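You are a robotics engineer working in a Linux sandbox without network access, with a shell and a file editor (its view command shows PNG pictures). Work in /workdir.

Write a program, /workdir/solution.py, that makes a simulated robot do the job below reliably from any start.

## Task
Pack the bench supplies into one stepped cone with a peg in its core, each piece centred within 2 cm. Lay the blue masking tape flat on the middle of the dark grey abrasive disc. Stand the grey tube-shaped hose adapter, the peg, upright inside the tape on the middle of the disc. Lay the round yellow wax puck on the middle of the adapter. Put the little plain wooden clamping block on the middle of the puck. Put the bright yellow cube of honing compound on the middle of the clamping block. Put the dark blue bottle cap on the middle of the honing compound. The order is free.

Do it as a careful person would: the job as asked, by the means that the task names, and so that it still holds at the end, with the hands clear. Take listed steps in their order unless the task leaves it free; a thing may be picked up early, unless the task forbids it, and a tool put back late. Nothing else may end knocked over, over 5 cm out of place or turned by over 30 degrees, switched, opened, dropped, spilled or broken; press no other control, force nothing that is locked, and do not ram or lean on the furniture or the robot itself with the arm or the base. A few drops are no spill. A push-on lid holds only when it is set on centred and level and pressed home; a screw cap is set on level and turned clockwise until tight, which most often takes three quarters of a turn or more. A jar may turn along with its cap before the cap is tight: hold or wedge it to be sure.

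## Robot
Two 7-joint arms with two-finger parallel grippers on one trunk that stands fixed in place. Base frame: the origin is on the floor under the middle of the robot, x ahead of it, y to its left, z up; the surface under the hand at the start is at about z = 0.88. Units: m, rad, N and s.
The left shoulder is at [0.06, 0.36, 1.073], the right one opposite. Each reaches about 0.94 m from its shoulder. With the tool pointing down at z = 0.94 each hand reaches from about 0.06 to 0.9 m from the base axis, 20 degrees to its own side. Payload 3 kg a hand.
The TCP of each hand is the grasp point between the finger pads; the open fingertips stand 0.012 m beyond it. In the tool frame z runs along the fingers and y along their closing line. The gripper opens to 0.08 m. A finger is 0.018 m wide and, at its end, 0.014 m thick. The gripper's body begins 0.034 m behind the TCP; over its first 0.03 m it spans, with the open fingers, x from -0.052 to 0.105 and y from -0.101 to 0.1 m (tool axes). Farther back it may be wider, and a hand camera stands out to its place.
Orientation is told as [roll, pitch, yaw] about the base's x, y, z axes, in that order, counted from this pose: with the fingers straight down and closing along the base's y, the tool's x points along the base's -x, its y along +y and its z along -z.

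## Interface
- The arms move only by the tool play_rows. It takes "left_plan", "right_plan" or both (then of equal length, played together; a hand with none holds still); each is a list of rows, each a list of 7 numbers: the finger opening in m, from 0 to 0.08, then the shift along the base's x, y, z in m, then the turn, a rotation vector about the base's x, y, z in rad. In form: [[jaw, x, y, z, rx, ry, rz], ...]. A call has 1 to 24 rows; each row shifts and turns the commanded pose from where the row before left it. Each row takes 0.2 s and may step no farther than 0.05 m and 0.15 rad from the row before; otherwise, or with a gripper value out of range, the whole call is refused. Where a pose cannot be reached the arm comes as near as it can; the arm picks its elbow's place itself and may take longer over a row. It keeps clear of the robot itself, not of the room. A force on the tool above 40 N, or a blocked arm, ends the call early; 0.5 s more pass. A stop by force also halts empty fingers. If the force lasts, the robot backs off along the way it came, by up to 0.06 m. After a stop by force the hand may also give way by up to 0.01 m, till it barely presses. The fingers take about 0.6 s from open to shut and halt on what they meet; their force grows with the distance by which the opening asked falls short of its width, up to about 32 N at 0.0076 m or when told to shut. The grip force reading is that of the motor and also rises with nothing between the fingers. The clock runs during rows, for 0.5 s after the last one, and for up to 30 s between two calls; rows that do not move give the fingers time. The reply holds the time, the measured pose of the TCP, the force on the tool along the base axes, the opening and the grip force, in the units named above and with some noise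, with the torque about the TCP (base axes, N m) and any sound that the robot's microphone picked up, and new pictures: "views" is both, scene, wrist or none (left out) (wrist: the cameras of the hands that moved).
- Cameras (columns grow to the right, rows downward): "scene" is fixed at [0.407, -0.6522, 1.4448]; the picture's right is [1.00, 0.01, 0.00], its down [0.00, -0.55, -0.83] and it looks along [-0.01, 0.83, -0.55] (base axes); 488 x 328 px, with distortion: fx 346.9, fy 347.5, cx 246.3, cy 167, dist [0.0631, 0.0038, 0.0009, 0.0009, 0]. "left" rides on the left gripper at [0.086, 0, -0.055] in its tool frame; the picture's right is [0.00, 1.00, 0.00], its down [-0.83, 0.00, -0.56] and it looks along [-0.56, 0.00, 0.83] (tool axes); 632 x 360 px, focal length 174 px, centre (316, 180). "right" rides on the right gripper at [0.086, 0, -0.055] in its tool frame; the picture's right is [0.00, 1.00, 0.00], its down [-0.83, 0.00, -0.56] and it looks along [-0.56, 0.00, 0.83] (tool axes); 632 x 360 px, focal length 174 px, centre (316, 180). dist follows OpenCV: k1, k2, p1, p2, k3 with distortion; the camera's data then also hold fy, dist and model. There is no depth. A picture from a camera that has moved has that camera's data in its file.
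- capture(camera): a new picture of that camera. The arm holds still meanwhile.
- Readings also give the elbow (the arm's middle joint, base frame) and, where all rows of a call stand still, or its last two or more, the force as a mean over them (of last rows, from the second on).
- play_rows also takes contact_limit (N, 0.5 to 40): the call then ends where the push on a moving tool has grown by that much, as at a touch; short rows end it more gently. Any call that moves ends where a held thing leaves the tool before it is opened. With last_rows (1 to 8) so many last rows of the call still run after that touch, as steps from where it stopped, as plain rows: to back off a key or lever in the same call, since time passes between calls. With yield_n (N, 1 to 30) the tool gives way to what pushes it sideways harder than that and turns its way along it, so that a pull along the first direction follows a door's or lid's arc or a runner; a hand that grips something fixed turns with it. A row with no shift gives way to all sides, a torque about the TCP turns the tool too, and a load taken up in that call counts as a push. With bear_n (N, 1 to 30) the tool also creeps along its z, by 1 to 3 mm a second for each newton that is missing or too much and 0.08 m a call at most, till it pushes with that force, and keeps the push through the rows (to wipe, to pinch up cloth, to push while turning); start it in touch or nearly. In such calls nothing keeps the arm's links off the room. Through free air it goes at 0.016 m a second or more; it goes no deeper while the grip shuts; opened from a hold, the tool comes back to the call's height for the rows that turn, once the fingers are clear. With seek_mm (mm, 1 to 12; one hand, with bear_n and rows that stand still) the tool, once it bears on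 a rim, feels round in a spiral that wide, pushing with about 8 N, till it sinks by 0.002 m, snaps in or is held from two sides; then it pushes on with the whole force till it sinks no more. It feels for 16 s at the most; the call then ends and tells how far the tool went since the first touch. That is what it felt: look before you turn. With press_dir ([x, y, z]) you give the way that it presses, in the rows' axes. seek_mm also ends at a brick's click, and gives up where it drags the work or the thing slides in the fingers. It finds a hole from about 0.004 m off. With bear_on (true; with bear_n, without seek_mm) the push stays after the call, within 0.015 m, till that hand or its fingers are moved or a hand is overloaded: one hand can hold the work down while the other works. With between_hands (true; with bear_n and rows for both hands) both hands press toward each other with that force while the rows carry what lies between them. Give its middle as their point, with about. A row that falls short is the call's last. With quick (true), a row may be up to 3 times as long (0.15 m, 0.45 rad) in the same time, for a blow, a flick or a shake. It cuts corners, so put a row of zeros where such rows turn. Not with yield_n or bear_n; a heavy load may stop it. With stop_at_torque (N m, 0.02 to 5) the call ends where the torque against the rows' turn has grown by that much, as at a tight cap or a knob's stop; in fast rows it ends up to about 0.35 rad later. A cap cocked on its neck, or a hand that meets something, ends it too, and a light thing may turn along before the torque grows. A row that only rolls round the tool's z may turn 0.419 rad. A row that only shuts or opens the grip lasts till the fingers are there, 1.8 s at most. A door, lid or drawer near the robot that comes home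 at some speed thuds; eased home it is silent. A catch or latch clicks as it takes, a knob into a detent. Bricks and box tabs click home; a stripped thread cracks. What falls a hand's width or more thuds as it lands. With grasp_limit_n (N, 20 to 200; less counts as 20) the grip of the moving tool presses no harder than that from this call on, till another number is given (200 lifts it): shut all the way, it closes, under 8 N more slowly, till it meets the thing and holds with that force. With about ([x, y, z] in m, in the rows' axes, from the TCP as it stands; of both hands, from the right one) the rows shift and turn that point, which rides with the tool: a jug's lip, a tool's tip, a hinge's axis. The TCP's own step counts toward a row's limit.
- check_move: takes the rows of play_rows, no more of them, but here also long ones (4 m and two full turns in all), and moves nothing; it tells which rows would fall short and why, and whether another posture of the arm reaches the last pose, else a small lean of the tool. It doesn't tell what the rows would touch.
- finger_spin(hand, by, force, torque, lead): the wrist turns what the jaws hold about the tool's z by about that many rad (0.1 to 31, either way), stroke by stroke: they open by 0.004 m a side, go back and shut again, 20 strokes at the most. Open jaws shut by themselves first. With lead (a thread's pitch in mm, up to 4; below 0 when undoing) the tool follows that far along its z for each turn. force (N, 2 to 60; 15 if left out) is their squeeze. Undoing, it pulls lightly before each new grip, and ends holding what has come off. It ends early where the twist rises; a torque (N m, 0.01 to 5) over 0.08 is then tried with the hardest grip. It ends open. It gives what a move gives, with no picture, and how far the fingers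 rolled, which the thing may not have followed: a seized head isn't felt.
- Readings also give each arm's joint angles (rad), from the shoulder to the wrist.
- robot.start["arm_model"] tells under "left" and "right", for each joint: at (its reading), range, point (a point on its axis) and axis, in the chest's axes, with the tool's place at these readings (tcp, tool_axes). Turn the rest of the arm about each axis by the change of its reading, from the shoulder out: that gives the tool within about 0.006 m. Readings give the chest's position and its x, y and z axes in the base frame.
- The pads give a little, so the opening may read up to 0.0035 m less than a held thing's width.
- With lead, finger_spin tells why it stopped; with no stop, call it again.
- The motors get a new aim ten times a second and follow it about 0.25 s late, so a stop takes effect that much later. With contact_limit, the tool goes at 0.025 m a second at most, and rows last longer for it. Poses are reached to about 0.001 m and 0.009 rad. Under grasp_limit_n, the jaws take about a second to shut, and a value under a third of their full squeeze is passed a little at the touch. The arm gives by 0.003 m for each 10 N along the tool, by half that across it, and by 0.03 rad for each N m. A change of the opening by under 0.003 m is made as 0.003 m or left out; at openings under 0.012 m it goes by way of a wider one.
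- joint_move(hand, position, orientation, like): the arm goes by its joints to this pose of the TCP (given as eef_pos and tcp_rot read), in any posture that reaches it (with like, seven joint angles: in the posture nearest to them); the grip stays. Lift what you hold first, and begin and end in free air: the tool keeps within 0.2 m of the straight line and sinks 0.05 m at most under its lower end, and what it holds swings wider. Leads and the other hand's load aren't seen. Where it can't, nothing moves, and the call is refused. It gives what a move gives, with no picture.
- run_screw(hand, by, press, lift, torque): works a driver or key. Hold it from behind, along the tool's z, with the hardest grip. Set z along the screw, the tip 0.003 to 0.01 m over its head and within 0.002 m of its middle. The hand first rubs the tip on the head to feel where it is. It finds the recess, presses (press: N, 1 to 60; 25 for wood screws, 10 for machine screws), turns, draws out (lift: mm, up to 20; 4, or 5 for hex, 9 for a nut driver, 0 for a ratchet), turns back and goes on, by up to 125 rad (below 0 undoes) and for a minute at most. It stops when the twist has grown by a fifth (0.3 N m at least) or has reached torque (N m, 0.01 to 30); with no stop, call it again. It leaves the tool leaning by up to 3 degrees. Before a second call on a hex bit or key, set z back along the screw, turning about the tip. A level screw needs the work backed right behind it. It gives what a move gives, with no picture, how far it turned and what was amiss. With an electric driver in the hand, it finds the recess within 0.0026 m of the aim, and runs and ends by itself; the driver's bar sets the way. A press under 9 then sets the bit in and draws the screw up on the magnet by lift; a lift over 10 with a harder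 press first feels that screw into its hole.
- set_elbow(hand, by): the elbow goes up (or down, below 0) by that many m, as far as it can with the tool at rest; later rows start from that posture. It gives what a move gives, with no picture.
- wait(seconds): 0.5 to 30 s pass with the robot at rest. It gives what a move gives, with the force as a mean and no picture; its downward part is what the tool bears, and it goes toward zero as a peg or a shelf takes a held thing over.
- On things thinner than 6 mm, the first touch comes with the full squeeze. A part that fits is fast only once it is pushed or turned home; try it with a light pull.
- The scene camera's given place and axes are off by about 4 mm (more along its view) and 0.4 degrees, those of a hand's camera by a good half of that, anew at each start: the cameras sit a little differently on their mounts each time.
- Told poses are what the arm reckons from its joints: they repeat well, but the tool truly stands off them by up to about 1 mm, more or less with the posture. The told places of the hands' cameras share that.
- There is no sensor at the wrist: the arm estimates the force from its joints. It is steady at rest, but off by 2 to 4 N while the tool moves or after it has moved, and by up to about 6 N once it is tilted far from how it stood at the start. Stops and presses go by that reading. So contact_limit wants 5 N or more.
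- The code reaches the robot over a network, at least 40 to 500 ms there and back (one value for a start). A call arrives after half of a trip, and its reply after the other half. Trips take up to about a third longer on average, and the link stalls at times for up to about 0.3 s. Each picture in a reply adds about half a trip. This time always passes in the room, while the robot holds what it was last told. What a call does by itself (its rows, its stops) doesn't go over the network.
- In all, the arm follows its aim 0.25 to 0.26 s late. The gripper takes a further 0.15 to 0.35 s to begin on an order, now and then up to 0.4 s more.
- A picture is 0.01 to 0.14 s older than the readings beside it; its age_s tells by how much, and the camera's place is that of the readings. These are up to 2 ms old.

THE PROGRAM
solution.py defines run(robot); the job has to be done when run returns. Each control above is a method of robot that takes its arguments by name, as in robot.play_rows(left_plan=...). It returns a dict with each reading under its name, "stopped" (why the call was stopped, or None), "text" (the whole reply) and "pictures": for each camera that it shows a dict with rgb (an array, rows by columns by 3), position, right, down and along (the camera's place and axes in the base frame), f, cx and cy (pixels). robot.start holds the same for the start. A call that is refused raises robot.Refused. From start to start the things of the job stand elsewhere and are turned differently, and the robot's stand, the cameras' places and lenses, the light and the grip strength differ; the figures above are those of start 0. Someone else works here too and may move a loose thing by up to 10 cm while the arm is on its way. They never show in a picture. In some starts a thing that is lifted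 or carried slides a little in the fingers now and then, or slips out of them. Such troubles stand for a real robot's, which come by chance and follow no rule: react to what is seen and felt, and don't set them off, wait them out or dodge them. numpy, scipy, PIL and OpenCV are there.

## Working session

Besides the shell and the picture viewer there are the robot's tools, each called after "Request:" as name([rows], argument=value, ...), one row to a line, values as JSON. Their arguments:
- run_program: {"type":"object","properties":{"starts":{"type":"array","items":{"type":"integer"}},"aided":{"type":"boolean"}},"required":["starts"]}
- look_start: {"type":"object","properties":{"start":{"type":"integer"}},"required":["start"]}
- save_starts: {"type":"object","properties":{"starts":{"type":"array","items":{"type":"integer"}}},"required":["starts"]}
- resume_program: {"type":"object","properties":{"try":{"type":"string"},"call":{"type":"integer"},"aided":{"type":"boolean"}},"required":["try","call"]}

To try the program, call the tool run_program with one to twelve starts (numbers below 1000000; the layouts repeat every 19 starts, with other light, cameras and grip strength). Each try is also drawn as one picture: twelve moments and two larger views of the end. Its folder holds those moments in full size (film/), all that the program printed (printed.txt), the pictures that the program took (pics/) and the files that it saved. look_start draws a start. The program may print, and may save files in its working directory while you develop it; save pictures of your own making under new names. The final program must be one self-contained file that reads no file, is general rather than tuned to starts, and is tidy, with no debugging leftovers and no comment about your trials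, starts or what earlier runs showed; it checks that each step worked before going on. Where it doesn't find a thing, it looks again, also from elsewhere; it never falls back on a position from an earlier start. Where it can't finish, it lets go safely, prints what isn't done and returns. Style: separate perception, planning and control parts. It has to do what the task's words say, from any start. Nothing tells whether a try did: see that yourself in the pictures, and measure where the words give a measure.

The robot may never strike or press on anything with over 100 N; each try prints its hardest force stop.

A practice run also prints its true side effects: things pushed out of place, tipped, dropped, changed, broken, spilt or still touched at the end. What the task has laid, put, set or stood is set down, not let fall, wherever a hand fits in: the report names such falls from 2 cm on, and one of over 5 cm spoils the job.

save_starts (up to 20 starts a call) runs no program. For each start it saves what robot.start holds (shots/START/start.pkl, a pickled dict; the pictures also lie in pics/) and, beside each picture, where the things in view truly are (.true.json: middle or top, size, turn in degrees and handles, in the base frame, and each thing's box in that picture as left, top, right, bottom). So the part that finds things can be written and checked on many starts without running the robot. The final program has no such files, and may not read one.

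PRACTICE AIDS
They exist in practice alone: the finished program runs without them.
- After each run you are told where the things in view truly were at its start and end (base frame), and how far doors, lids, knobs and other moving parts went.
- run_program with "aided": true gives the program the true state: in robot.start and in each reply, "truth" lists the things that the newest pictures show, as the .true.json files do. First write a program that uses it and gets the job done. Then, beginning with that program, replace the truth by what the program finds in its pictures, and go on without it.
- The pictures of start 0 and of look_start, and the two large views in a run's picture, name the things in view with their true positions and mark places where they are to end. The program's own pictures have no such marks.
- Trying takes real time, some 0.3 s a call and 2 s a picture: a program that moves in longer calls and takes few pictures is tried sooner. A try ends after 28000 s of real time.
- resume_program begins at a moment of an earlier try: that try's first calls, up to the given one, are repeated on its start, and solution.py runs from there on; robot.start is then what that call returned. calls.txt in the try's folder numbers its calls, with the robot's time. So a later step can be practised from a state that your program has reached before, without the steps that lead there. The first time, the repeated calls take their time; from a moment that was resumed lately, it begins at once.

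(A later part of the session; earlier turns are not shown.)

```bash
cd /workdir; ls -la . src dev runs; cat src/p1_model.py src/p2_pieces.py
```

```text
.:
total 40
drwxr-xr-x  8 agent agent 4096 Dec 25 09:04 .
drwxr-xr-x 22 root  root  4096 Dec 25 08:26 ..
drwxr-xr-x  2 agent agent 4096 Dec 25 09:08 dev
drwxr-xr-x  2 agent agent 4096 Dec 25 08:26 pics
drwxr-xr-x 15 agent agent 4096 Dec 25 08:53 runs
drwxr-xr-x 22 agent agent 4096 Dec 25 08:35 shots
-rw-r--r--  1 agent agent 8091 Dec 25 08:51 solution.py
drwxr-xr-x  2 agent agent 4096 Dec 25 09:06 src
drwxr-xr-x  3 agent agent 4096 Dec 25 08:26 start0

dev:
total 21732
drwxr-xr-x 2 agent agent    4096 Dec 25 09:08 .
drwxr-xr-x 8 agent agent    4096 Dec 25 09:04 ..
-rw-r--r-- 1 agent agent    8091 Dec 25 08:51 aided2.py
-rw-r--r-- 1 agent agent    1984 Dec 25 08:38 ctl.py
-rw-r--r-- 1 agent agent     668 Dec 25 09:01 data.py
-rw-r--r-- 1 agent agent    2240 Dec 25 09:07 lib.py
-rw-r--r-- 1 agent agent 3608461 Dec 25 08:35 m0.png
-rw-r--r-- 1 agent agent 3627421 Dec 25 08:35 m1.png
-rw-r--r-- 1 agent agent 3608322 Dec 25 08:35 m2.png
-rw-r--r-- 1 agent agent 3692350 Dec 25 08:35 m3.png
-rw-r--r-- 1 agent agent 3660530 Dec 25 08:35 m4.png
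-rw-r--r-- 1 agent agent 1860672 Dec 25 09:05 z.png
-rw-r--r-- 1 agent agent 1860672 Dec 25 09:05 z1.png
-rw-r--r-- 1 agent agent  293777 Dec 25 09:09 z2.png

runs:
total 60
drwxr-xr-x 15 agent agent 4096 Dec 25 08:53 .
drwxr-xr-x  8 agent agent 4096 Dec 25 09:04 ..
drwxr-xr-x  4 agent agent 4096 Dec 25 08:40 002_start0
drwxr-xr-x  4 agent agent 4096 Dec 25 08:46 003_start0
drwxr-xr-x  4 agent agent 4096 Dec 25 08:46 003_start1
drwxr-xr-x  4 agent agent 4096 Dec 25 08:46 003_start2
drwxr-xr-x  4 agent agent 4096 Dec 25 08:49 003_start3
drwxr-xr-x  4 agent agent 4096 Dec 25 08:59 004_start10
drwxr-xr-x  4 agent agent 4096 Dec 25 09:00 004_start3
drwxr-xr-x  4 agent agent 4096 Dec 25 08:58 004_start4
drwxr-xr-x  4 agent agent 4096 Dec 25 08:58 004_start5
drwxr-xr-x  4 agent agent 4096 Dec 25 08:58 004_start6
drwxr-xr-x  4 agent agent 4096 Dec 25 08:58 004_start7
drwxr-xr-x  4 agent agent 4096 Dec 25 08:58 004_start8
drwxr-xr-x  4 agent agent 4096 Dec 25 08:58 004_start9

src:
total 32
drwxr-xr-x 2 agent agent  4096 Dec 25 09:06 .
drwxr-xr-x 8 agent agent  4096 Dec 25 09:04 ..
-rw-r--r-- 1 agent agent  3935 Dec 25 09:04 p1_model.py
-rw-r--r-- 1 agent agent  4956 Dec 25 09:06 p2_pieces.py
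-rw-r--r-- 1 agent agent 12282 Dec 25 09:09 p3_see.py
"""Stacks the bench supplies into one stepped cone.

The file has four parts: the models of the pieces and the hand, perception
(silhouette fitting in the hand cameras' pictures), planning (grips, set-downs
and carrying paths) and control (the arms and the job itself).
"""
import math
from dataclasses import dataclass, field

import cv2
import numpy as np
from scipy import ndimage
from scipy.optimize import least_squares
from scipy.spatial import ConvexHull
from scipy.spatial.transform import Rotation

# =============================================================================
# Models
# =============================================================================

BENCH_Z = 0.88
UP = np.array([0.0, 0.0, 1.0])
TOOL_DOWN = np.diag([-1.0, 1.0, -1.0])
HANDS = ("left", "right")


def turn(vector):
    """The rotation matrix of a rotation vector."""
    return cv2.Rodrigues(np.asarray(vector, float))[0]


def turn_between(start, end):
    """The rotation vector, about the base's axes, from one orientation to another."""
    return Rotation.from_matrix(end @ start.T).as_rotvec()


def tool_axes(yaw=0.0, pitch=0.0, roll=0.0):
    return Rotation.from_euler("xyz", [roll, pitch, yaw]).as_matrix() @ TOOL_DOWN


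def unit(vector):
    return vector / max(np.linalg.norm(vector), 1e-12)


def angle_between(a, b):
    return math.acos(np.clip(unit(a) @ unit(b), -1.0, 1.0))


def upright(direction):
    """The smallest rotation that makes a direction point up."""
    axis = np.cross(direction, UP)
    if np.linalg.norm(axis) < 1e-9:
        axis = np.array([1.0, 0.0, 0.0])
    return turn(unit(axis) * angle_between(direction, UP))


def ramp(value, zero, one):
    """Runs from 0 at `zero` to 1 at `one`."""
    return np.clip((value - zero) / (one - zero), 0.0, 1.0)


@dataclass
class Pose:
    axes: np.ndarray
    place: np.ndarray

    def __matmul__(self, other):
        return Pose(self.axes @ other.axes, self.apply(other.place))

    def apply(self, points):
        return points @ self.axes.T + self.place

    def local(self, points):
        return (points - self.place) @ self.axes

    def inverse(self):
        return Pose(self.axes.T, -self.axes.T @ self.place)

    def shifted(self, shift):
        return Pose(self.axes, self.place + shift)


class Solid:
    """A convex body."""

    def __init__(self, corners):
        self.corners = np.asarray(corners, float)
        self.planes = np.unique(ConvexHull(self.corners).equations.round(6), axis=0)

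    def distance(self, points):
        """About how far outside the points lie; below zero inside."""
        return (points @ self.planes[:, :3].T + self.planes[:, 3]).max(axis=-1)

    def hides(self, points, eye, margin):
        """Which of the points cannot be seen from the eye."""
        sight = eye - points
        sight /= np.linalg.norm(sight, axis=1, keepdims=True)
        height = points @ self.planes[:, :3].T + self.planes[:, 3] - margin
        slope = sight @ self.planes[:, :3].T
        reach = -height / np.where(np.abs(slope) < 1e-9, 1e-9, slope)
        enter = np.where(slope < 0, reach, -np.inf).max(axis=1)
        leave = np.where(slope >= 0, reach, np.inf).min(axis=1)
        return ((leave > np.maximum(enter, 4 * margin))
                & (enter < np.linalg.norm(eye - points, axis=1)))


def circle(radius, z, count=48):
    angles = np.linspace(0, 2 * math.pi, count, endpoint=False)
    return np.c_[radius * np.cos(angles), radius * np.sin(angles), np.full(count, z)]


def revolved(*rings):
    """The convex body through circles given as (radius, z)."""
    return Solid(np.vstack([circle(radius, z) for radius, z in rings]))


def prism(*levels):
    """The convex body through rectangles given as (half x, half y, z)."""
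    return Solid([(i * x, j * y, z) for x, y, z in levels for i in (-1, 1) for j in (-1, 1)])


def box(xs, ys, zs):
    return Solid([(x, y, z) for x in xs for y in ys for z in zs])


# How much a colour looks like each material. Colours are given against the
# bench's wood: red = log(R/G), blue = log(B/G), light = log(G).

def like_grey(red, blue, light):
    return (ramp(blue, 0.05, 0.10) * ramp(blue, 0.32, 0.24)
            * ramp(red, -0.01, -0.04) * ramp(red, -0.24, -0.17))


def like_disc(red, blue, light):
    return like_grey(red, blue, light) * ramp(light, -0.2, -0.4) * ramp(light, -2.0, -1.5)


def like_adapter(red, blue, light):
    pale = like_grey(red, blue, light) * ramp(light, 0.25, 0.05)
    bore = ramp(light, -1.0, -1.4) * ramp(blue, 0.32, 0.24) * ramp(red - blue, 0.15, 0.0)
    return np.maximum(pale, bore)


def like_tape(red, blue, light):
    return ramp(blue, 0.25, 0.45) * ramp(red, -0.14, -0.28)


def like_cap(red, blue, light):
    return (ramp(blue, 0.17, 0.28) * ramp(red, -0.07, -0.12) * ramp(red, -0.40, -0.30)
            * ramp(light, -0.3, -0.55))


def warm_hue(red, blue):
    """About 0 for lemon yellow, 0.2 for wax, 0.4 for pale wood and 0.6 for dark wood."""
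    return red / np.maximum(red - blue, 0.05)


def like_puck(red, blue, light):
    hue = warm_hue(red, blue)
    return ramp(red - blue, 0.22, 0.38) * ramp(hue, 0.02, 0.07) * ramp(hue, 0.32, 0.25)


def like_block(red, blue, light):
    hue = warm_hue(red, blue)
    return ramp(red - blue, 0.10, 0.22) * ramp(hue, 0.21, 0.28) * ramp(hue, 0.60, 0.50)


def like_compound(red, blue, light):
    return ramp(red - blue, 0.30, 0.55) * ramp(warm_hue(red, blue), 0.09, 0.04)


def like_bench(red, blue, light):
    return (ramp(red - blue, 0.22, 0.14) * ramp(red - blue, -0.20, -0.13)
            * ramp(light, -0.9, -0.65))


@dataclass(eq=False)
class Piece:
    """A piece's frame lies in its middle, with z up as it is to be stacked."""
    name: str
    parts: list
    colour: object
    round: bool = True
    ups: tuple = ((0, 0, 1),)          # which of its directions may point up in the stack
    toppled: tuple = ()                # which others may point up when it lies about
    bore: float = 0.0                  # radius of the inner edge of a ring's colour
    hull: Solid = field(init=False)

    def __post_init__(self):
        self.hull = Solid(np.vstack([part.corners for part in self.parts]))
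        self.height = np.ptp(self.hull.corners[:, 2])
        self.radius = np.linalg.norm(self.hull.corners[:, :2], axis=1).max()

    def foot(self, pose):
        return pose.apply(self.hull.corners)[:, 2].min()

    def top(self, pose):
        return pose.apply(self.hull.corners)[:, 2].max()

    def resting(self, xy, up=UP, yaw=0.0, level=BENCH_Z):
        """Its pose when it rests at a level with one of its directions up."""
        axes = turn(UP * yaw) @ upright(np.asarray(up, float))
        pose = Pose(axes, np.array([xy[0], xy[1], 0.0]))
        return pose.shifted(UP * (level - self.foot(pose)))

    def tilt(self, pose):
        return min(angle_between(pose.axes @ np.array(up, float), UP) for up in self.ups)


EITHER_WAY = ((0, 0, 1), (0, 0, -1))
DISC = Piece("abrasive disc", [revolved((0.0685, -0.0043), (0.0685, 0.0043))], like_disc)
TAPE = Piece("masking tape", [revolved((0.056, -0.0125), (0.056, 0.0125))], like_tape,
             ups=EITHER_WAY, toppled=((1, 0, 0),), bore=0.041)
ADAPTER = Piece("hose adapter", [revolved((0.025, -0.045), (0.025, -0.015)),
                                 revolved((0.031, -0.015), (0.031, 0.015)),
                                 revolved((0.033, 0.015), (0.033, 0.045))], like_adapter,
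                toppled=((1, 0, 0.07), (0, 0, -1)))
PUCK = Piece("wax puck", [revolved((0.036, -0.011), (0.036, 0.011))], like_puck,
             ups=EITHER_WAY, toppled=((1, 0, 0),))
BLOCK = Piece("clamping block", [prism((0.024, 0.02, -0.013), (0.024, 0.02, 0.013))], like_block,
              round=False, ups=EITHER_WAY, toppled=((1, 0, 0), (0, 1, 0)))
COMPOUND = Piece("honing compound", [prism((0.0175, 0.0195, -0.013), (0.0175, 0.011, 0.013))],
                 like_compound, round=False, toppled=((0, -1, -0.33), (1, 0, 0), (0, 0, -1)))
CAP = Piece("bottle cap", [revolved((0.015, -0.008), (0.015, 0.008))], like_cap,
            ups=EITHER_WAY, toppled=((1, 0, 0),))
PIECES = (DISC, TAPE, ADAPTER, PUCK, BLOCK, COMPOUND, CAP)
SUPPORT = {TAPE: DISC, ADAPTER: DISC, PUCK: ADAPTER, BLOCK: PUCK, COMPOUND: BLOCK, CAP: COMPOUND}

FINGER_TIP = 0.012
FULL_OPENING = 0.08
PALM_SEEN = box((-0.028, 0.028), (-0.101, 0.101), (-0.06, -0.034))


def finger_solids(opening):
    """The fingertips and their shanks, in the tool's frame."""
    solids = []
    for side in (-1, 1):
        inner = side * opening / 2
        solids.append(box((-0.009, 0.009), (inner, inner + side * 0.014), (-0.01, FINGER_TIP)))
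        solids.append(Solid([(x, inner + side * y, z) for x in (-0.011, 0.011)
                             for y, z in ((0.005, -0.008), (0.016, -0.008),
                                          (0.014, -0.036), (0.036, -0.036))]))
    return solids
```

```bash
cd /workdir; cat src/p3_see.py; cat dev/lib.py dev/data.py
```

```text
# =============================================================================
# Perception
# =============================================================================

class Mount:
    """How a hand camera truly sits against its told place, in its own axes."""

    SPREAD = np.array([0.002, 0.002, 0.003, 0.004, 0.004, 0.004])

    def __init__(self):
        self.set(np.zeros(6))

    def set(self, error):
        self.error = np.array(error)
        self.offset = Pose(turn(error[3:]), self.error[:3])


class View:
    """One picture of a hand camera."""

    # Edges are told mainly by hue, since shadows and highlights shift those of brightness.
    EDGE_MIX = np.array([[1.0, 0.0, 0.04], [-1.1, -0.9, 0.04], [0.0, 1.0, 0.04]], np.float32)

    def __init__(self, picture, mount, tool, opening):
        self.mount, self.tool = mount, tool
        axes = np.array([picture["right"], picture["down"], picture["along"]], float).T
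        self.told = Pose(Rotation.from_matrix(axes).as_matrix(), np.array(picture["position"]))
        self.focal = np.array([picture["f"], picture.get("fy", picture["f"])])
        self.centre = np.array([picture["cx"], picture["cy"]]) - 0.5
        self.rgb = cv2.GaussianBlur(np.asarray(picture["rgb"], np.float32), (0, 0), 0.6)
        self.size = np.array(self.rgb.shape[1::-1])
        self.gripper = [(solid, tool) for solid in finger_solids(opening) + [PALM_SEEN]]
        self.open_field = self._open_field()
        self.colours = self._against_bench()
        self.edge_colours = self.rgb @ self.EDGE_MIX
        self._likeness = {}

    @property
    def camera(self):
        return self.told @ self.mount.offset

    def project(self, points):
        """Pixels and depths of points."""
        local = self.camera.local(points)
        depth = local[..., 2]
        return local[..., :2] / np.maximum(depth, 1e-3)[..., None] * self.focal + self.centre, depth

    def contains(self, pixels, border=0):
        return ((pixels >= border) & (pixels <= self.size - 1 - border)).all(axis=-1)

    def likeness(self, colour):
        if colour not in self._likeness:
            self._likeness[colour] = colour(*self.colours).astype(np.float32)
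        return self._likeness[colour]

    def _open_field(self):
        """1 where the gripper doesn't stand in the picture."""
        mask = np.ones(self.rgb.shape[:2], np.uint8)
        for solid, pose in self.gripper:
            pixels = self.project(pose.apply(solid.corners))[0].round().astype(np.int32)
            cv2.fillConvexPoly(mask, cv2.convexHull(pixels), 0)
        return cv2.erode(mask, np.ones((11, 11), np.uint8)).astype(np.float32)

    def _against_bench(self):
        """The picture's colours, freed of exposure and cast by the bench's wood."""
        logs = np.log(self.rgb + 6)
        planes = [logs[..., 0] - logs[..., 1], logs[..., 2] - logs[..., 1], logs[..., 1]]
        red, blue, light = (plane[::3, ::3][self.open_field[::3, ::3] > 0] for plane in planes)
        wood = (red > 0.04) & (red < 0.28) & (blue < -0.08) & (blue > -0.33) & (light > 4.7)
        if wood.sum() < 200:
            return [plane - usual for plane, usual in zip(planes, (0.16, -0.2, 5.15))]
        return [plane - np.median(few[wood]) for plane, few in zip(planes, (red, blue, light))]


def sample(image, pixels):
    pixels = np.asarray(pixels, np.float32)
    return cv2.remap(image, pixels[..., 0], pixels[..., 1], cv2.INTER_LINEAR,
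                     borderMode=cv2.BORDER_REPLICATE)


def along_polygon(points, pixels, spacing):
    """Evenly spaced points on a closed polygon, with its outward normals in the picture."""
    steps = np.roll(pixels, -1, axis=0) - pixels
    lengths = np.linalg.norm(steps, axis=1) + 1e-9
    ends = np.cumsum(lengths)
    count = int(np.clip(ends[-1] / spacing, 20, 70))
    at = (np.arange(count) + 0.5) * ends[-1] / count
    edge = np.searchsorted(ends, at)
    share = 1 - (ends[edge] - at) / lengths[edge]
    on_edge = points[edge] + share[:, None] * (np.roll(points, -1, axis=0) - points)[edge]
    normals = steps[edge][:, ::-1] * (1, -1) / lengths[edge, None]
    outward = np.sign((normals * (pixels[edge] - pixels.mean(axis=0))).sum())
    return on_edge, normals * outward


def outline(piece, pose, view, others):
    """Points of a piece's outline in its frame, their normals, and the share in sight."""
    eye = view.camera.place
    points, normals = [], []
    for part in piece.parts:
        pixels, depth = view.project(pose.apply(part.corners))
        if depth.min() < 0.015:
            return np.zeros((0, 3)), np.zeros((0, 2)), 0.0
        order = cv2.convexHull(pixels.astype(np.float32), returnPoints=False)[:, 0]
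        rim, rim_normals = along_polygon(part.corners[order], pixels[order], 3.0)
        keep = np.ones(len(rim), bool)
        for other in piece.parts:
            if other is not part:
                beyond = rim + 0.1 * (rim - pose.local(eye)) / np.linalg.norm(rim - pose.local(eye))
                keep &= ~other.hides(beyond, pose.local(eye), -1e-4)
        points.append(rim[keep])
        normals.append(rim_normals[keep])
    if piece.bore and abs(pose.local(eye)[2]) > 0.3 * np.linalg.norm(pose.local(eye)):
        ring = circle(piece.bore, math.copysign(piece.height / 2, pose.local(eye)[2]))
        rim, rim_normals = along_polygon(ring, view.project(pose.apply(ring))[0], 3.0)
        points.append(rim)
        normals.append(-rim_normals)
    points, normals = np.vstack(points), np.vstack(normals)
    seen = in_sight(pose.apply(points), view, others)
    return points[seen], normals[seen], seen.mean()


def in_sight(points, view, others):
    eye = view.camera.place
    pixels, depth = view.project(points)
    seen = view.contains(pixels, 3) & (depth > 0.015)
    for solid, pose in view.gripper + others:
        if seen.any():
            seen[seen] = ~solid.hides(pose.local(points[seen]), pose.local(eye), 0.0015)
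    return seen


@dataclass
class Edges:
    """Where a picture shows a piece's edge, across each point of its expected outline."""
    view: View
    points: np.ndarray
    normals: np.ndarray
    pixels: np.ndarray
    weights: np.ndarray
    share: float

    def misses(self, pose):
        return ((self.view.project(pose.apply(self.points))[0] - self.pixels) * self.normals).sum(1)


def find_edges(piece, pose, view, others, reach):
    """Looks up to `reach` metres to either side of the outline for where its colour ends."""
    points, normals, share = outline(piece, pose, view, others)
    if len(points) < 6:
        return None
    pixels, depth = view.project(pose.apply(points))
    span = float(np.clip(reach * view.focal[0] / depth.mean(), 2.5, 22))
    offsets = np.arange(-math.ceil(span) - 4, math.ceil(span) + 4.1, 0.5)
    lines = pixels[:, None] + offsets[None, :, None] * normals[:, None]
    like = ndimage.uniform_filter1d(sample(view.likeness(piece.colour), lines), 3, axis=1)
    ending = np.clip(np.roll(like, 5, axis=1) - np.roll(like, -5, axis=1), 0, 1)
    colours = sample(view.edge_colours, lines)
    steep = np.linalg.norm(np.roll(colours, -1, axis=1) - np.roll(colours, 1, axis=1), axis=2)
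    score = ending * np.sqrt(steep) * np.exp(-0.5 * (offsets / span) ** 2) * (abs(offsets) <= span)
    rows = np.arange(len(points))
    rough = np.clip(score.argmax(axis=1), 4, len(offsets) - 5)
    near = rough[:, None] + np.arange(-3, 4)
    pull = steep[rows[:, None], near]
    pull = np.clip(pull - 0.6 * pull.max(axis=1, keepdims=True), 0, None) + 1e-6
    found = (offsets[near] * pull).sum(axis=1) / pull.sum(axis=1)
    weights = ramp(ending[rows, rough], 0.15, 0.6) * (score.max(axis=1) > 0)
    return Edges(view, points, normals, pixels + found[:, None] * normals, weights, share)


@dataclass
class Sighting:
    pose: Pose
    match: float    # share of the outline in sight on which the pictures show its edge
    fill: float     # how much its face has its colour
    share: float    # share of the outline in sight in the best picture

    @property
    def quality(self):
        return self.match * ramp(self.fill, 0.0, 0.7) * ramp(self.share, 0.05, 0.3)


def freedom(slide, rise=0.0, yaw=0.0, lean=0.0):
    """The spread of a pose along and about the base's axes."""
    return np.diag([slide, slide, rise, lean, lean, yaw])


def fit(piece, start, views, spread, others=(), reaches=(0.012, 0.008, 0.004, 0.003)):
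    """Shifts and turns a piece from a first guess till its outline lies on the pictures' edges.

    The columns of `spread` are the likely ways of change, as shift and turn.
    """
    others, amounts, pose = list(others), np.zeros(6), start
    for reach in reaches:
        edges = [e for v in views if (e := find_edges(piece, pose, v, others, reach))]
        for blur in (4.0, 2.0, 1.0):
            normal, gradient = np.eye(6), -amounts
            for edge in edges:
                misses, slopes = edge.misses(pose), edge_slopes(edge, pose) @ spread
                scale = max(0.7, blur * 100 * reach)
                weights = edge.weights / (1 + (misses / scale) ** 2) ** 2
                normal = normal + slopes.T @ (slopes * weights[:, None])
                gradient = gradient - slopes.T @ (misses * weights)
            amounts = amounts + np.linalg.solve(normal, gradient)
            change = spread @ amounts
            pose = Pose(turn(change[3:]) @ start.axes, start.place + change[:3])
    return judge(piece, pose, views, others)


def edge_slopes(edge, pose):
    """How the outline moves across itself, in pixels, as the piece shifts and turns."""
    camera, arms = edge.view.camera, edge.points @ pose.axes.T
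    local = camera.local(arms + pose.place)
    across = edge.normals * edge.view.focal / local[:, 2:]
    by_shift = np.c_[across, -(across * local[:, :2]).sum(1) / local[:, 2]] @ camera.axes.T
    return np.c_[by_shift, np.cross(arms, by_shift)]


def judge(piece, pose, views, others=()):
    """How well the pictures bear out a pose."""
    hits, total, fills, share = 0.0, 0, [], 0.0
    for view in views:
        edge = find_edges(piece, pose, view, list(others), 0.004)
        if edge is None:
            continue
        pixels, depth = view.project(pose.apply(edge.points))
        slack = 0.9 + 0.0008 * view.focal[0] / depth.mean()
        hits += (edge.weights * ramp(np.abs(edge.misses(pose)), 1.5 * slack, 0.7 * slack)).sum()
        total += len(pixels)
        share = max(share, edge.share)
        inward = np.array([0.003, 0.006, 0.009]) * view.focal[0] / depth.mean()
        inner = pixels[:, None] - inward[None, :, None] * edge.normals[:, None]
        fills.append(sample(view.likeness(piece.colour), inner).ravel())
    if not total:
        return Sighting(pose, 0.0, 0.0, 0.0)
    return Sighting(pose, hits / total, float(np.concatenate(fills).mean()), share)


def calibrate(mounts, views, poses):
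    """Refines the cameras' mounts and the places of the pieces on the bench together."""
    pieces = list(poses)

    def unpack(values):
        for k, mount in enumerate(mounts):
            mount.set(values[6 * k:6 * k + 6] * Mount.SPREAD)
        changes = values[6 * len(mounts):].reshape(-1, 3) * (0.01, 0.01, 0.3)
        return {piece: Pose(turn(UP * yaw) @ poses[piece].axes, poses[piece].place + (x, y, 0))
                for piece, (x, y, yaw) in zip(pieces, changes)}

    def misses(values, edges):
        moved = unpack(values)
        return np.concatenate([3 * values] + [e.weights * e.misses(moved[p]) for p, e in edges])

    values = np.concatenate([m.error / Mount.SPREAD for m in mounts] + [np.zeros(3 * len(pieces))])
    for reach in (0.008, 0.004):
        moved = unpack(values)
        edges = [(piece, edge) for piece in pieces for view in views
                 if (edge := find_edges(piece, moved[piece], view, solids(moved, piece), reach))
                 and edge.weights.mean() > 0.5]
        values = least_squares(misses, values, args=(edges,), loss="soft_l1", f_scale=0.7,
                               max_nfev=12).x
    return unpack(values)


def solids(poses, leave_out=None):
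    """The bodies of the pieces whose poses are known."""
    return [(part, pose) for piece, pose in poses.items() if piece is not leave_out
            for part in piece.parts]
import sys,glob,time
sys.path.insert(0,'/workdir/dev')
from data import *
import types
def build(parts=None):
    src=''.join(open(f).read() for f in sorted(glob.glob('/workdir/src/p[0-9]*.py')))
    return src
sol=types.ModuleType('sol'); sys.modules['sol']=sol
open('/tmp/sol_all.py','w').write(build())
exec(compile(build(),'/tmp/sol_all.py','exec'),sol.__dict__)
globals().update({k:v for k,v in sol.__dict__.items() if not k.startswith('__')})
KEY=dict(zip(['disc','tape','adapter','puck','block','compound','cap'],PIECES))
SHORT={v:k for k,v in KEY.items()}
def views_of(d):
    mounts={h:Mount() for h in HANDS}; out=[]
    for v in load(d):
        h=v['hand']; r=v['rep']; e=r[h+'_tcp_rot']
        w=View(v['pic'],mounts[h],Pose(tool_axes(e[2],e[1],e[0]),np.array(r[h+'_eef_pos'])),r[h+'_opening'])
        w.tag=v['tag']; w.hand=h; w.truth=v['truth']; out.append(w)
    return mounts,out
def true_pose(t,piece=None):
    p=Pose(turn(UP*math.radians(t['yaw'])),np.array(t['centre'],float))
    if piece is not None and abs(t['foot_top_z'][0]-.88)<.0006: p=p.shifted(UP*(.88-piece.foot(p)))
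    return p
def draw(view,items,k=3,w=70,others=()):
    im=cv2.resize(np.clip(view.rgb[...,::-1],0,255).astype(np.uint8),None,fx=k,fy=k,interpolation=cv2.INTER_CUBIC)
    for piece,pose in items:
        e=find_edges(piece,pose,view,list(others),.004)
        if e is None: continue
        for a,b,wt in zip(view.project(pose.apply(e.points))[0],e.pixels,e.weights):
            cv2.circle(im,tuple(((a+.5)*k).astype(int)),1,(0,0,255),-1)
            if wt>.3: cv2.circle(im,tuple(((b+.5)*k).astype(int)),1,(0,255,0),-1)
    if w is None: return im
    x,y=((np.clip(view.project(items[0][1].place)[0],0,view.size))*k).astype(int); W=w*k
    return cv2.copyMakeBorder(im,W,W,W,W,0)[y:y+2*W,x:x+2*W]
def sheet(tiles,n,path):
    tiles=list(tiles)
    while len(tiles)%n: tiles.append(tiles[0]*0)
    cv2.imwrite(path,np.vstack([np.hstack(tiles[i:i+n]) for i in range(0,len(tiles),n)]))
def calibrated(d):
    mounts,V=views_of(d); S=[v for v in V if v.tag=='survey']
    tr={}
    for v in S: tr.update(v.truth)
    poses={KEY[n]:true_pose(t,KEY[n]) for n,t in tr.items()}
    P=calibrate(list(mounts.values()),S,poses)
    return V,P,tr
import pickle,glob,numpy as np,cv2,math
from scipy.spatial.transform import Rotation as Ro
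NAMES={"abrasive disc":"disc","masking tape":"tape","hose adapter":"adapter","beeswax puck":"puck","clamping block":"block","honing compound":"compound","lid":"cap"}
def load(d):
    out=[]
    for tag,rep in pickle.load(open(d+'/log.pkl','rb')):
        tr={NAMES[t['name']]:t for t in rep.get('truth',[]) if t['name'] in NAMES}
        for c,p in rep['pictures'].items():
            if c!='scene': out.append(dict(tag=tag,hand=c,pic=p,truth=tr,rep=rep))
    return out
RUNS=['runs/003_start0','runs/003_start1','runs/003_start2']+[f'runs/004_start{s}' for s in range(3,11)]
```

```bash
cd /workdir; cat dev/aided2.py; cat /tmp/t1.py /tmp/t2.py
```

```text
import pickle, math
import numpy as np
from scipy.spatial.transform import Rotation as Ro
R0=np.diag([-1.,1,-1])
def rot(yaw=0,pitch=0,roll=0): return Ro.from_euler('xyz',[roll,pitch,yaw]).as_matrix()@R0
class B:
    def __init__(s,robot):
        s.r=robot; s.last=dict(robot.start); s.jaw={'left':.08,'right':.08}; s.log=[]; s.truth={}
        s.note(robot.start,'start')
    def note(s,rep,tag):
        s.last.update(rep)
        for t in rep.get('truth') or []:
            if isinstance(t,dict): s.truth[t['name']]=t
        if rep.get('pictures'): s.log.append((tag,dict(s.last)))
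        if rep.get('stopped'): print('STOP',tag,rep['stopped'])
        return rep
    def save(s): pickle.dump(s.log,open('log.pkl','wb'))
    def pose(s,h): return np.array(s.last[h+'_eef_pos']),Ro.from_euler('xyz',s.last[h+'_tcp_rot']).as_matrix()@R0
    def rows(s,h,p,R,step=.04,jaw=None):
        p0,Ra=s.pose(h); d=np.array(p)-p0; w=Ro.from_matrix(R@Ra.T).as_rotvec() if R is not None else np.zeros(3)
        n=max(1,math.ceil(np.linalg.norm(d)/step),math.ceil(np.linalg.norm(w)/.14))
        if jaw is not None: s.jaw[h]=jaw
        return [[s.jaw[h],*(d/n),*(w/n)]]*n
    def go(s,h,p,R=None,step=.04,jaw=None,tag='',**k):
        rows=[[float(v) for v in r] for r in s.rows(h,p,R,step,jaw)]
        while rows:
            rep=s.note(s.r.play_rows(**{h+'_plan':rows[:24]},**k),tag); rows=rows[24:]
            if rep['stopped']: break
        print(tag,h,'t',rep['time'],'want',np.round(p,4),'at',rep[h+'_eef_pos'],rep[h+'_tcp_rot'],'F',rep[h+'_contact_force'],'open',rep[h+'_opening'],rep[h+'_finger_force'])
        return rep
    def grip(s,h,jaw,n=1,**k):
        s.jaw[h]=jaw
        rep=s.note(s.r.play_rows(**{h+'_plan':[[jaw,0,0,0,0,0,0]]*n},**k),'grip')
        print('grip',h,'t',rep['time'],'F',rep[h+'_contact_force'],'T',rep[h+'_ft_torque'],'open',rep[h+'_opening'],rep[h+'_finger_force'])
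        return rep
    def cap(s,c,tag): return s.note(s.r.capture(camera=c),tag)
def wrap(a,p): return (a+p/2)%p-p/2
N=["abrasive disc","masking tape","hose adapter","beeswax puck","clamping block","honing compound","lid"]
def run(robot):
    b=B(robot)
    T=lambda n:np.array(b.truth[n]['centre'])
    def show(n): t=b.truth[n]; print('   truth',n,t['centre'],t['yaw'],t['tilt'],t['foot_top_z'])
    prev={}
    note0=b.note
    def note(rep,tag):
        r=note0(rep,tag)
        for n in N:
            if n in b.truth:
                c=T(n)
                if n in prev and np.linalg.norm(c-prev[n])>.004 and n!=cur[0]: print('  CHANGED',tag,n,prev[n],c,b.truth[n]['yaw'],b.truth[n]['tilt'],b.last['time'])
                prev[n]=c
        return r
    cur=[None]
    b.note=note
    park={'left':[.35,.5,1.2],'right':[.35,-.45,1.2]}
    def cloud(skip):
        out=[]
        for n,t in b.truth.items():
            if n==skip or 'insert' in n and 'tray' not in n: continue
            a=math.radians(t['yaw']); u=np.mgrid[-.5:.51:.1,-.5:.51:.1].reshape(2,-1).T
            if n in N[:4]+N[6:]: u=u[np.hypot(*u.T)<.51]
            u=u*t['size'][:2]; u=u@np.array([[math.cos(a),math.sin(a)],[-math.sin(a),math.cos(a)]])+t['centre'][:2]
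            out.append(np.c_[u,np.full(len(u),t['foot_top_z'][1])])
        return np.vstack(out)
    def clear(P,p,yaw,jaw):
        q=(P-p)@rot(yaw)
        def box(lo,hi): return np.linalg.norm(np.maximum(0,np.maximum(lo-q,q-hi)),axis=1).min()
        return min(box(np.array([-.052,-.101,-1]),np.array([.105,.101,-.034])),box(np.array([-.009,-jaw/2-.02,-1]),np.array([.009,jaw/2+.02,.012])))
    def survey(h,other):
        s=1 if h=='left' else -1
        b.go(other,park[other],rot(0,.3))
        for p,y,pt in [((.42,s*.45,1.17),0,.25),((.42,s*.1,1.17),0,.25),((.62,s*.1,1.14),0,.45),((.62,s*.42,1.14),0,.45),((.5,s*.25,1.12),-s*1.5,0),((.5,s*.2,1.12),s*1.5,0)]:
            b.go(h,p,rot(y,pt),tag='survey'); b.cap(h,'survey')
        b.go(h,[.5,s*.25,1.12],rot(0))
    def slipped(h,n):
        show(n)
        for k in range(4): b.note(robot.wait(seconds=.5),'wait'); show(n)
        b.cap(h,'slipped '+n); b.grip(h,.08); b.go(h,b.pose(h)[0]+[0,0,.08]); b.cap(h,'slipped '+n); show(n)
    def job(h,n,height,zbase,gz,hover):
        cur[0]=n
        for attempt in range(4):
            c=T(n); t=b.truth[n]; jaw=.08
            if t['tilt']>10 or c[2]<.87: print('TILTED',t); return False
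            ys=np.radians(np.arange(-90,91,15))
            if n=='masking tape': jaw=.045
            if n=='clamping block': ys=[wrap(math.radians(t['yaw'])+k*math.pi/2,math.pi) for k in (0,1)]; jaw=.065
            if n=='honing compound': ys=[wrap(math.radians(t['yaw'])+math.pi/2,math.pi)]; jaw=.055
            if n=='lid': jaw=.05
            z0=t['foot_top_z'][0]; P=cloud(n)
            opts=[(y,s*.047*rot(y)[:,1]) for y in ys for s in ((1,-1) if n=='masking tape' else (0,))]
            yaw,off=max(opts,key=lambda o:min(.02,clear(P,np.r_[c[:2],z0+gz]+o[1],o[0],jaw))-.002*abs(o[0]))
            print('yaw',yaw,off,clear(P,np.r_[c[:2],z0+gz]+off,yaw,jaw))
            b.go(h,[c[0],c[1],max(1.1,b.pose(h)[0][2])],rot(yaw),jaw=.08,tag='over')
            b.go(h,[c[0],c[1],z0+height+.09],tag='over'); b.cap(h,'high '+n); show(n)
            if np.linalg.norm(T(n)-c)>.003: print('MOVED'); continue
            b.go(h,[c[0]+off[0],c[1]+off[1],z0+height+.03],rot(yaw),tag='pre'); b.cap(h,'pre '+n); show(n)
            if np.linalg.norm(T(n)-c)>.003: print('MOVED'); continue
            b.grip(h,jaw)
            b.go(h,[c[0]+off[0],c[1]+off[1],z0+gz],rot(yaw),tag='down',contact_limit=8); 
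            r=b.grip(h,0.)
            if r[h+'_opening']<.005: print('EMPTY'); b.grip(h,.08); continue
            zg=b.pose(h)[0][2]-z0
            d=T('abrasive disc'); u=(d-c)[:2]; L=np.linalg.norm(u); u/=L
            Ls=max(0,L-.135)
            q=P[:,:2]-c[:2]; sdist=np.linalg.norm(q-np.clip(q@u,0,Ls)[:,None]*u,axis=1)
            zl=max([.88]+list(P[sdist<.06,2])+list(P[sdist<.15,2]-.034-zg))+.012+zg
            zc=max(zbase+zg+hover,zl)
            r=b.go(h,[c[0]+off[0],c[1]+off[1],zl],rot(yaw),step=.015,tag='lift'); b.cap(h,'lifted '+n); show(n)
            if r['stopped']: slipped(h,n); continue
            r=b.go(h,np.r_[c[:2]+off[:2]+u*Ls,zl],rot(yaw),step=.015,tag='carry'); show(n)
            if r['stopped']: slipped(h,n); continue
            r=b.go(h,np.r_[c[:2]+off[:2]+u*Ls,zc],rot(yaw),step=.015,tag='rise'); b.cap(h,'risen '+n); show(n)
            if r['stopped']: slipped(h,n); continue
            d=T('abrasive disc')
            r=b.go(h,[d[0]+off[0],d[1]+off[1],zc],rot(yaw),step=.015,tag='across'); b.cap(h,'carried '+n); show(n); show('abrasive disc')
            if r['stopped']: slipped(h,n); continue
            d=T('abrasive disc'); e=T(n); p=b.pose(h)[0]; foot=b.truth[n]['foot_top_z'][0]
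            tgt=p+[d[0]-e[0],d[1]-e[1],zbase-foot]
            b.go(h,[tgt[0],tgt[1],p[2]],tag='centre')
            r=b.go(h,tgt+[0,0,.006],step=.015,tag='lower'); b.cap(h,'low '+n); show(n)
            if r['stopped']: slipped(h,n); continue
            r=b.go(h,tgt-[0,0,.008],step=.001,tag='touch',contact_limit=5); show(n)
            b.grip(h,jaw); show(n)
            p=b.pose(h)[0]
            b.go(h,p+[0,0,.06],step=.02,tag='up'); b.cap(h,'placed '+n); show(n)
            return True
    try:
        survey('right','left'); survey('left','right')
        ok=job('left','masking tape',.025,.889,.014,.025) and job('left','hose adapter',.09,.889,.068,.037)
        b.go('left',b.pose('left')[0]+[0,0,.06]); b.go('left',park['left'],rot(0,.3))
        ok=ok and job('right','beeswax puck',.022,.979,.0135,.025) and job('right','clamping block',.026,1.001,.015,.025) and job('right','honing compound',.026,1.027,.015,.025) and job('right','lid',.016,1.053,.0135,.025)
        d=T('abrasive disc')
        b.go('right',[d[0],d[1]-.05,1.17],rot(0))
        b.go('right',[d[0],d[1]-.1,1.12],rot(1.57)); b.cap('right','end')
        b.go('right',[d[0],d[1]-.14,1.06],rot(1.57)); b.cap('right','end')
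        b.go('right',park['right'],rot(0)); b.cap('scene','end')
    finally: b.save(); print('\n'*3000)
import sys; sys.path.insert(0,'dev')
from lib import *
np.set_printoptions(precision=2,suppress=True,linewidth=200)
for d in RUNS:
    mounts,V=views_of(d); S=[v for v in V if v.tag=='survey']
    tr={}
    for v in S: tr.update(v.truth)
    poses={KEY[n]:true_pose(t,KEY[n]) for n,t in tr.items()}
    t0=time.time(); P=calibrate(list(mounts.values()),S,poses)
    print(d,'%.1fs'%(time.time()-t0),*[m.error*1000 for m in mounts.values()])
    print('   ',' '.join(f"{SHORT[p]} {(P[p].place-poses[p].place)[:2]*1000} q{judge(p,P[p],S,solids(P,p)).match:.2f}" for p in PIECES))
import sys; sys.path.insert(0,'dev')
from lib import *
np.set_printoptions(precision=2,suppress=True,linewidth=200)
D=[calibrated(d) for d in [RUNS[i] for i in (0,3,5,7,8)]]
def mk(n,p):
    p=np.array(p)/1000
    if n=='adapter': return Piece(n,[revolved((p[0],-.045),(p[5],p[3])),revolved((p[1],p[3]),(p[6],p[4])),revolved((p[2],p[4]),(p[7],.045))],like_adapter)
    if n=='compound': return Piece(n,[Solid(np.vstack([prism((p[0],p[1],-.013),(p[4],p[5],-.0105)).corners,prism((p[4],p[6],.011),(p[2],p[3],.013)).corners+(0,p[7],0)]))],like_compound,round=False)
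    if n=='puck': return Piece(n,[revolved((p[0],-.011),(p[2],-.009),(p[2],.009),(p[1],.011))],like_puck)
    if n=='cap': return Piece(n,[revolved((p[0],-.008),(p[2],.006),(p[1],.008))],like_cap)
    if n=='tape': return Piece(n,[revolved((p[0],-.0125),(p[1],.0125))],like_tape,bore=p[2])
    if n=='block': return Piece(n,[prism((p[0],p[1],-.013),(p[2],p[3],.013))],like_block,round=False)
    if n=='disc': return Piece(n,[revolved((p[0],-.0043),(p[1],.0043))],like_disc)
for n,p in [('adapter',[25,31,33,-15,15,26,31,33]),('compound',[16,17,16,7.5,17,18,9,1.5]),('puck',[35,35,36]),('cap',[15,14.5,15]),('tape',[56,56,41]),('block',[24,20,24,20]),('disc',[68.5,68.5])]:
    sets=[]
    for V,P,tr in D:
        W=[v for v in V if n in v.truth and v.truth[n]['centre']==tr[n]['centre'] and v.tag.startswith(('survey','high','pre')) and np.linalg.norm(v.camera.place-P[KEY[n]].place)<.3]
        sets.append([W,P[KEY[n]],solids(P,KEY[n])])
    def cost(p):
        pc=mk(n,p); m=[]
        for W,pose,o in sets:
            for v in W:
                e=find_edges(pc,pose,v,o,.004)
                if e: m.append(np.minimum(abs(e.misses(pose)),2)[e.weights>.5])
        return np.concatenate(m).mean()
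    p=np.array(p,float); c0=cost(p)
    for step in (1.5,.7,.35):
        for s in sets: s[1]=fit(mk(n,p),s[1],s[0],freedom(.01,0,.2),s[2]).pose
        c=cost(p)
        for i in range(len(p)):
            for sg in (1,-1):
                for _ in range(4):
                    q=p.copy(); q[i]+=sg*step; cq=cost(q)
                    if cq<c-1e-4: p,c=q,cq
                    else: break
    print(n,p,round(c0,3),round(c,3),[len(s[0]) for s in sets],flush=True)
```

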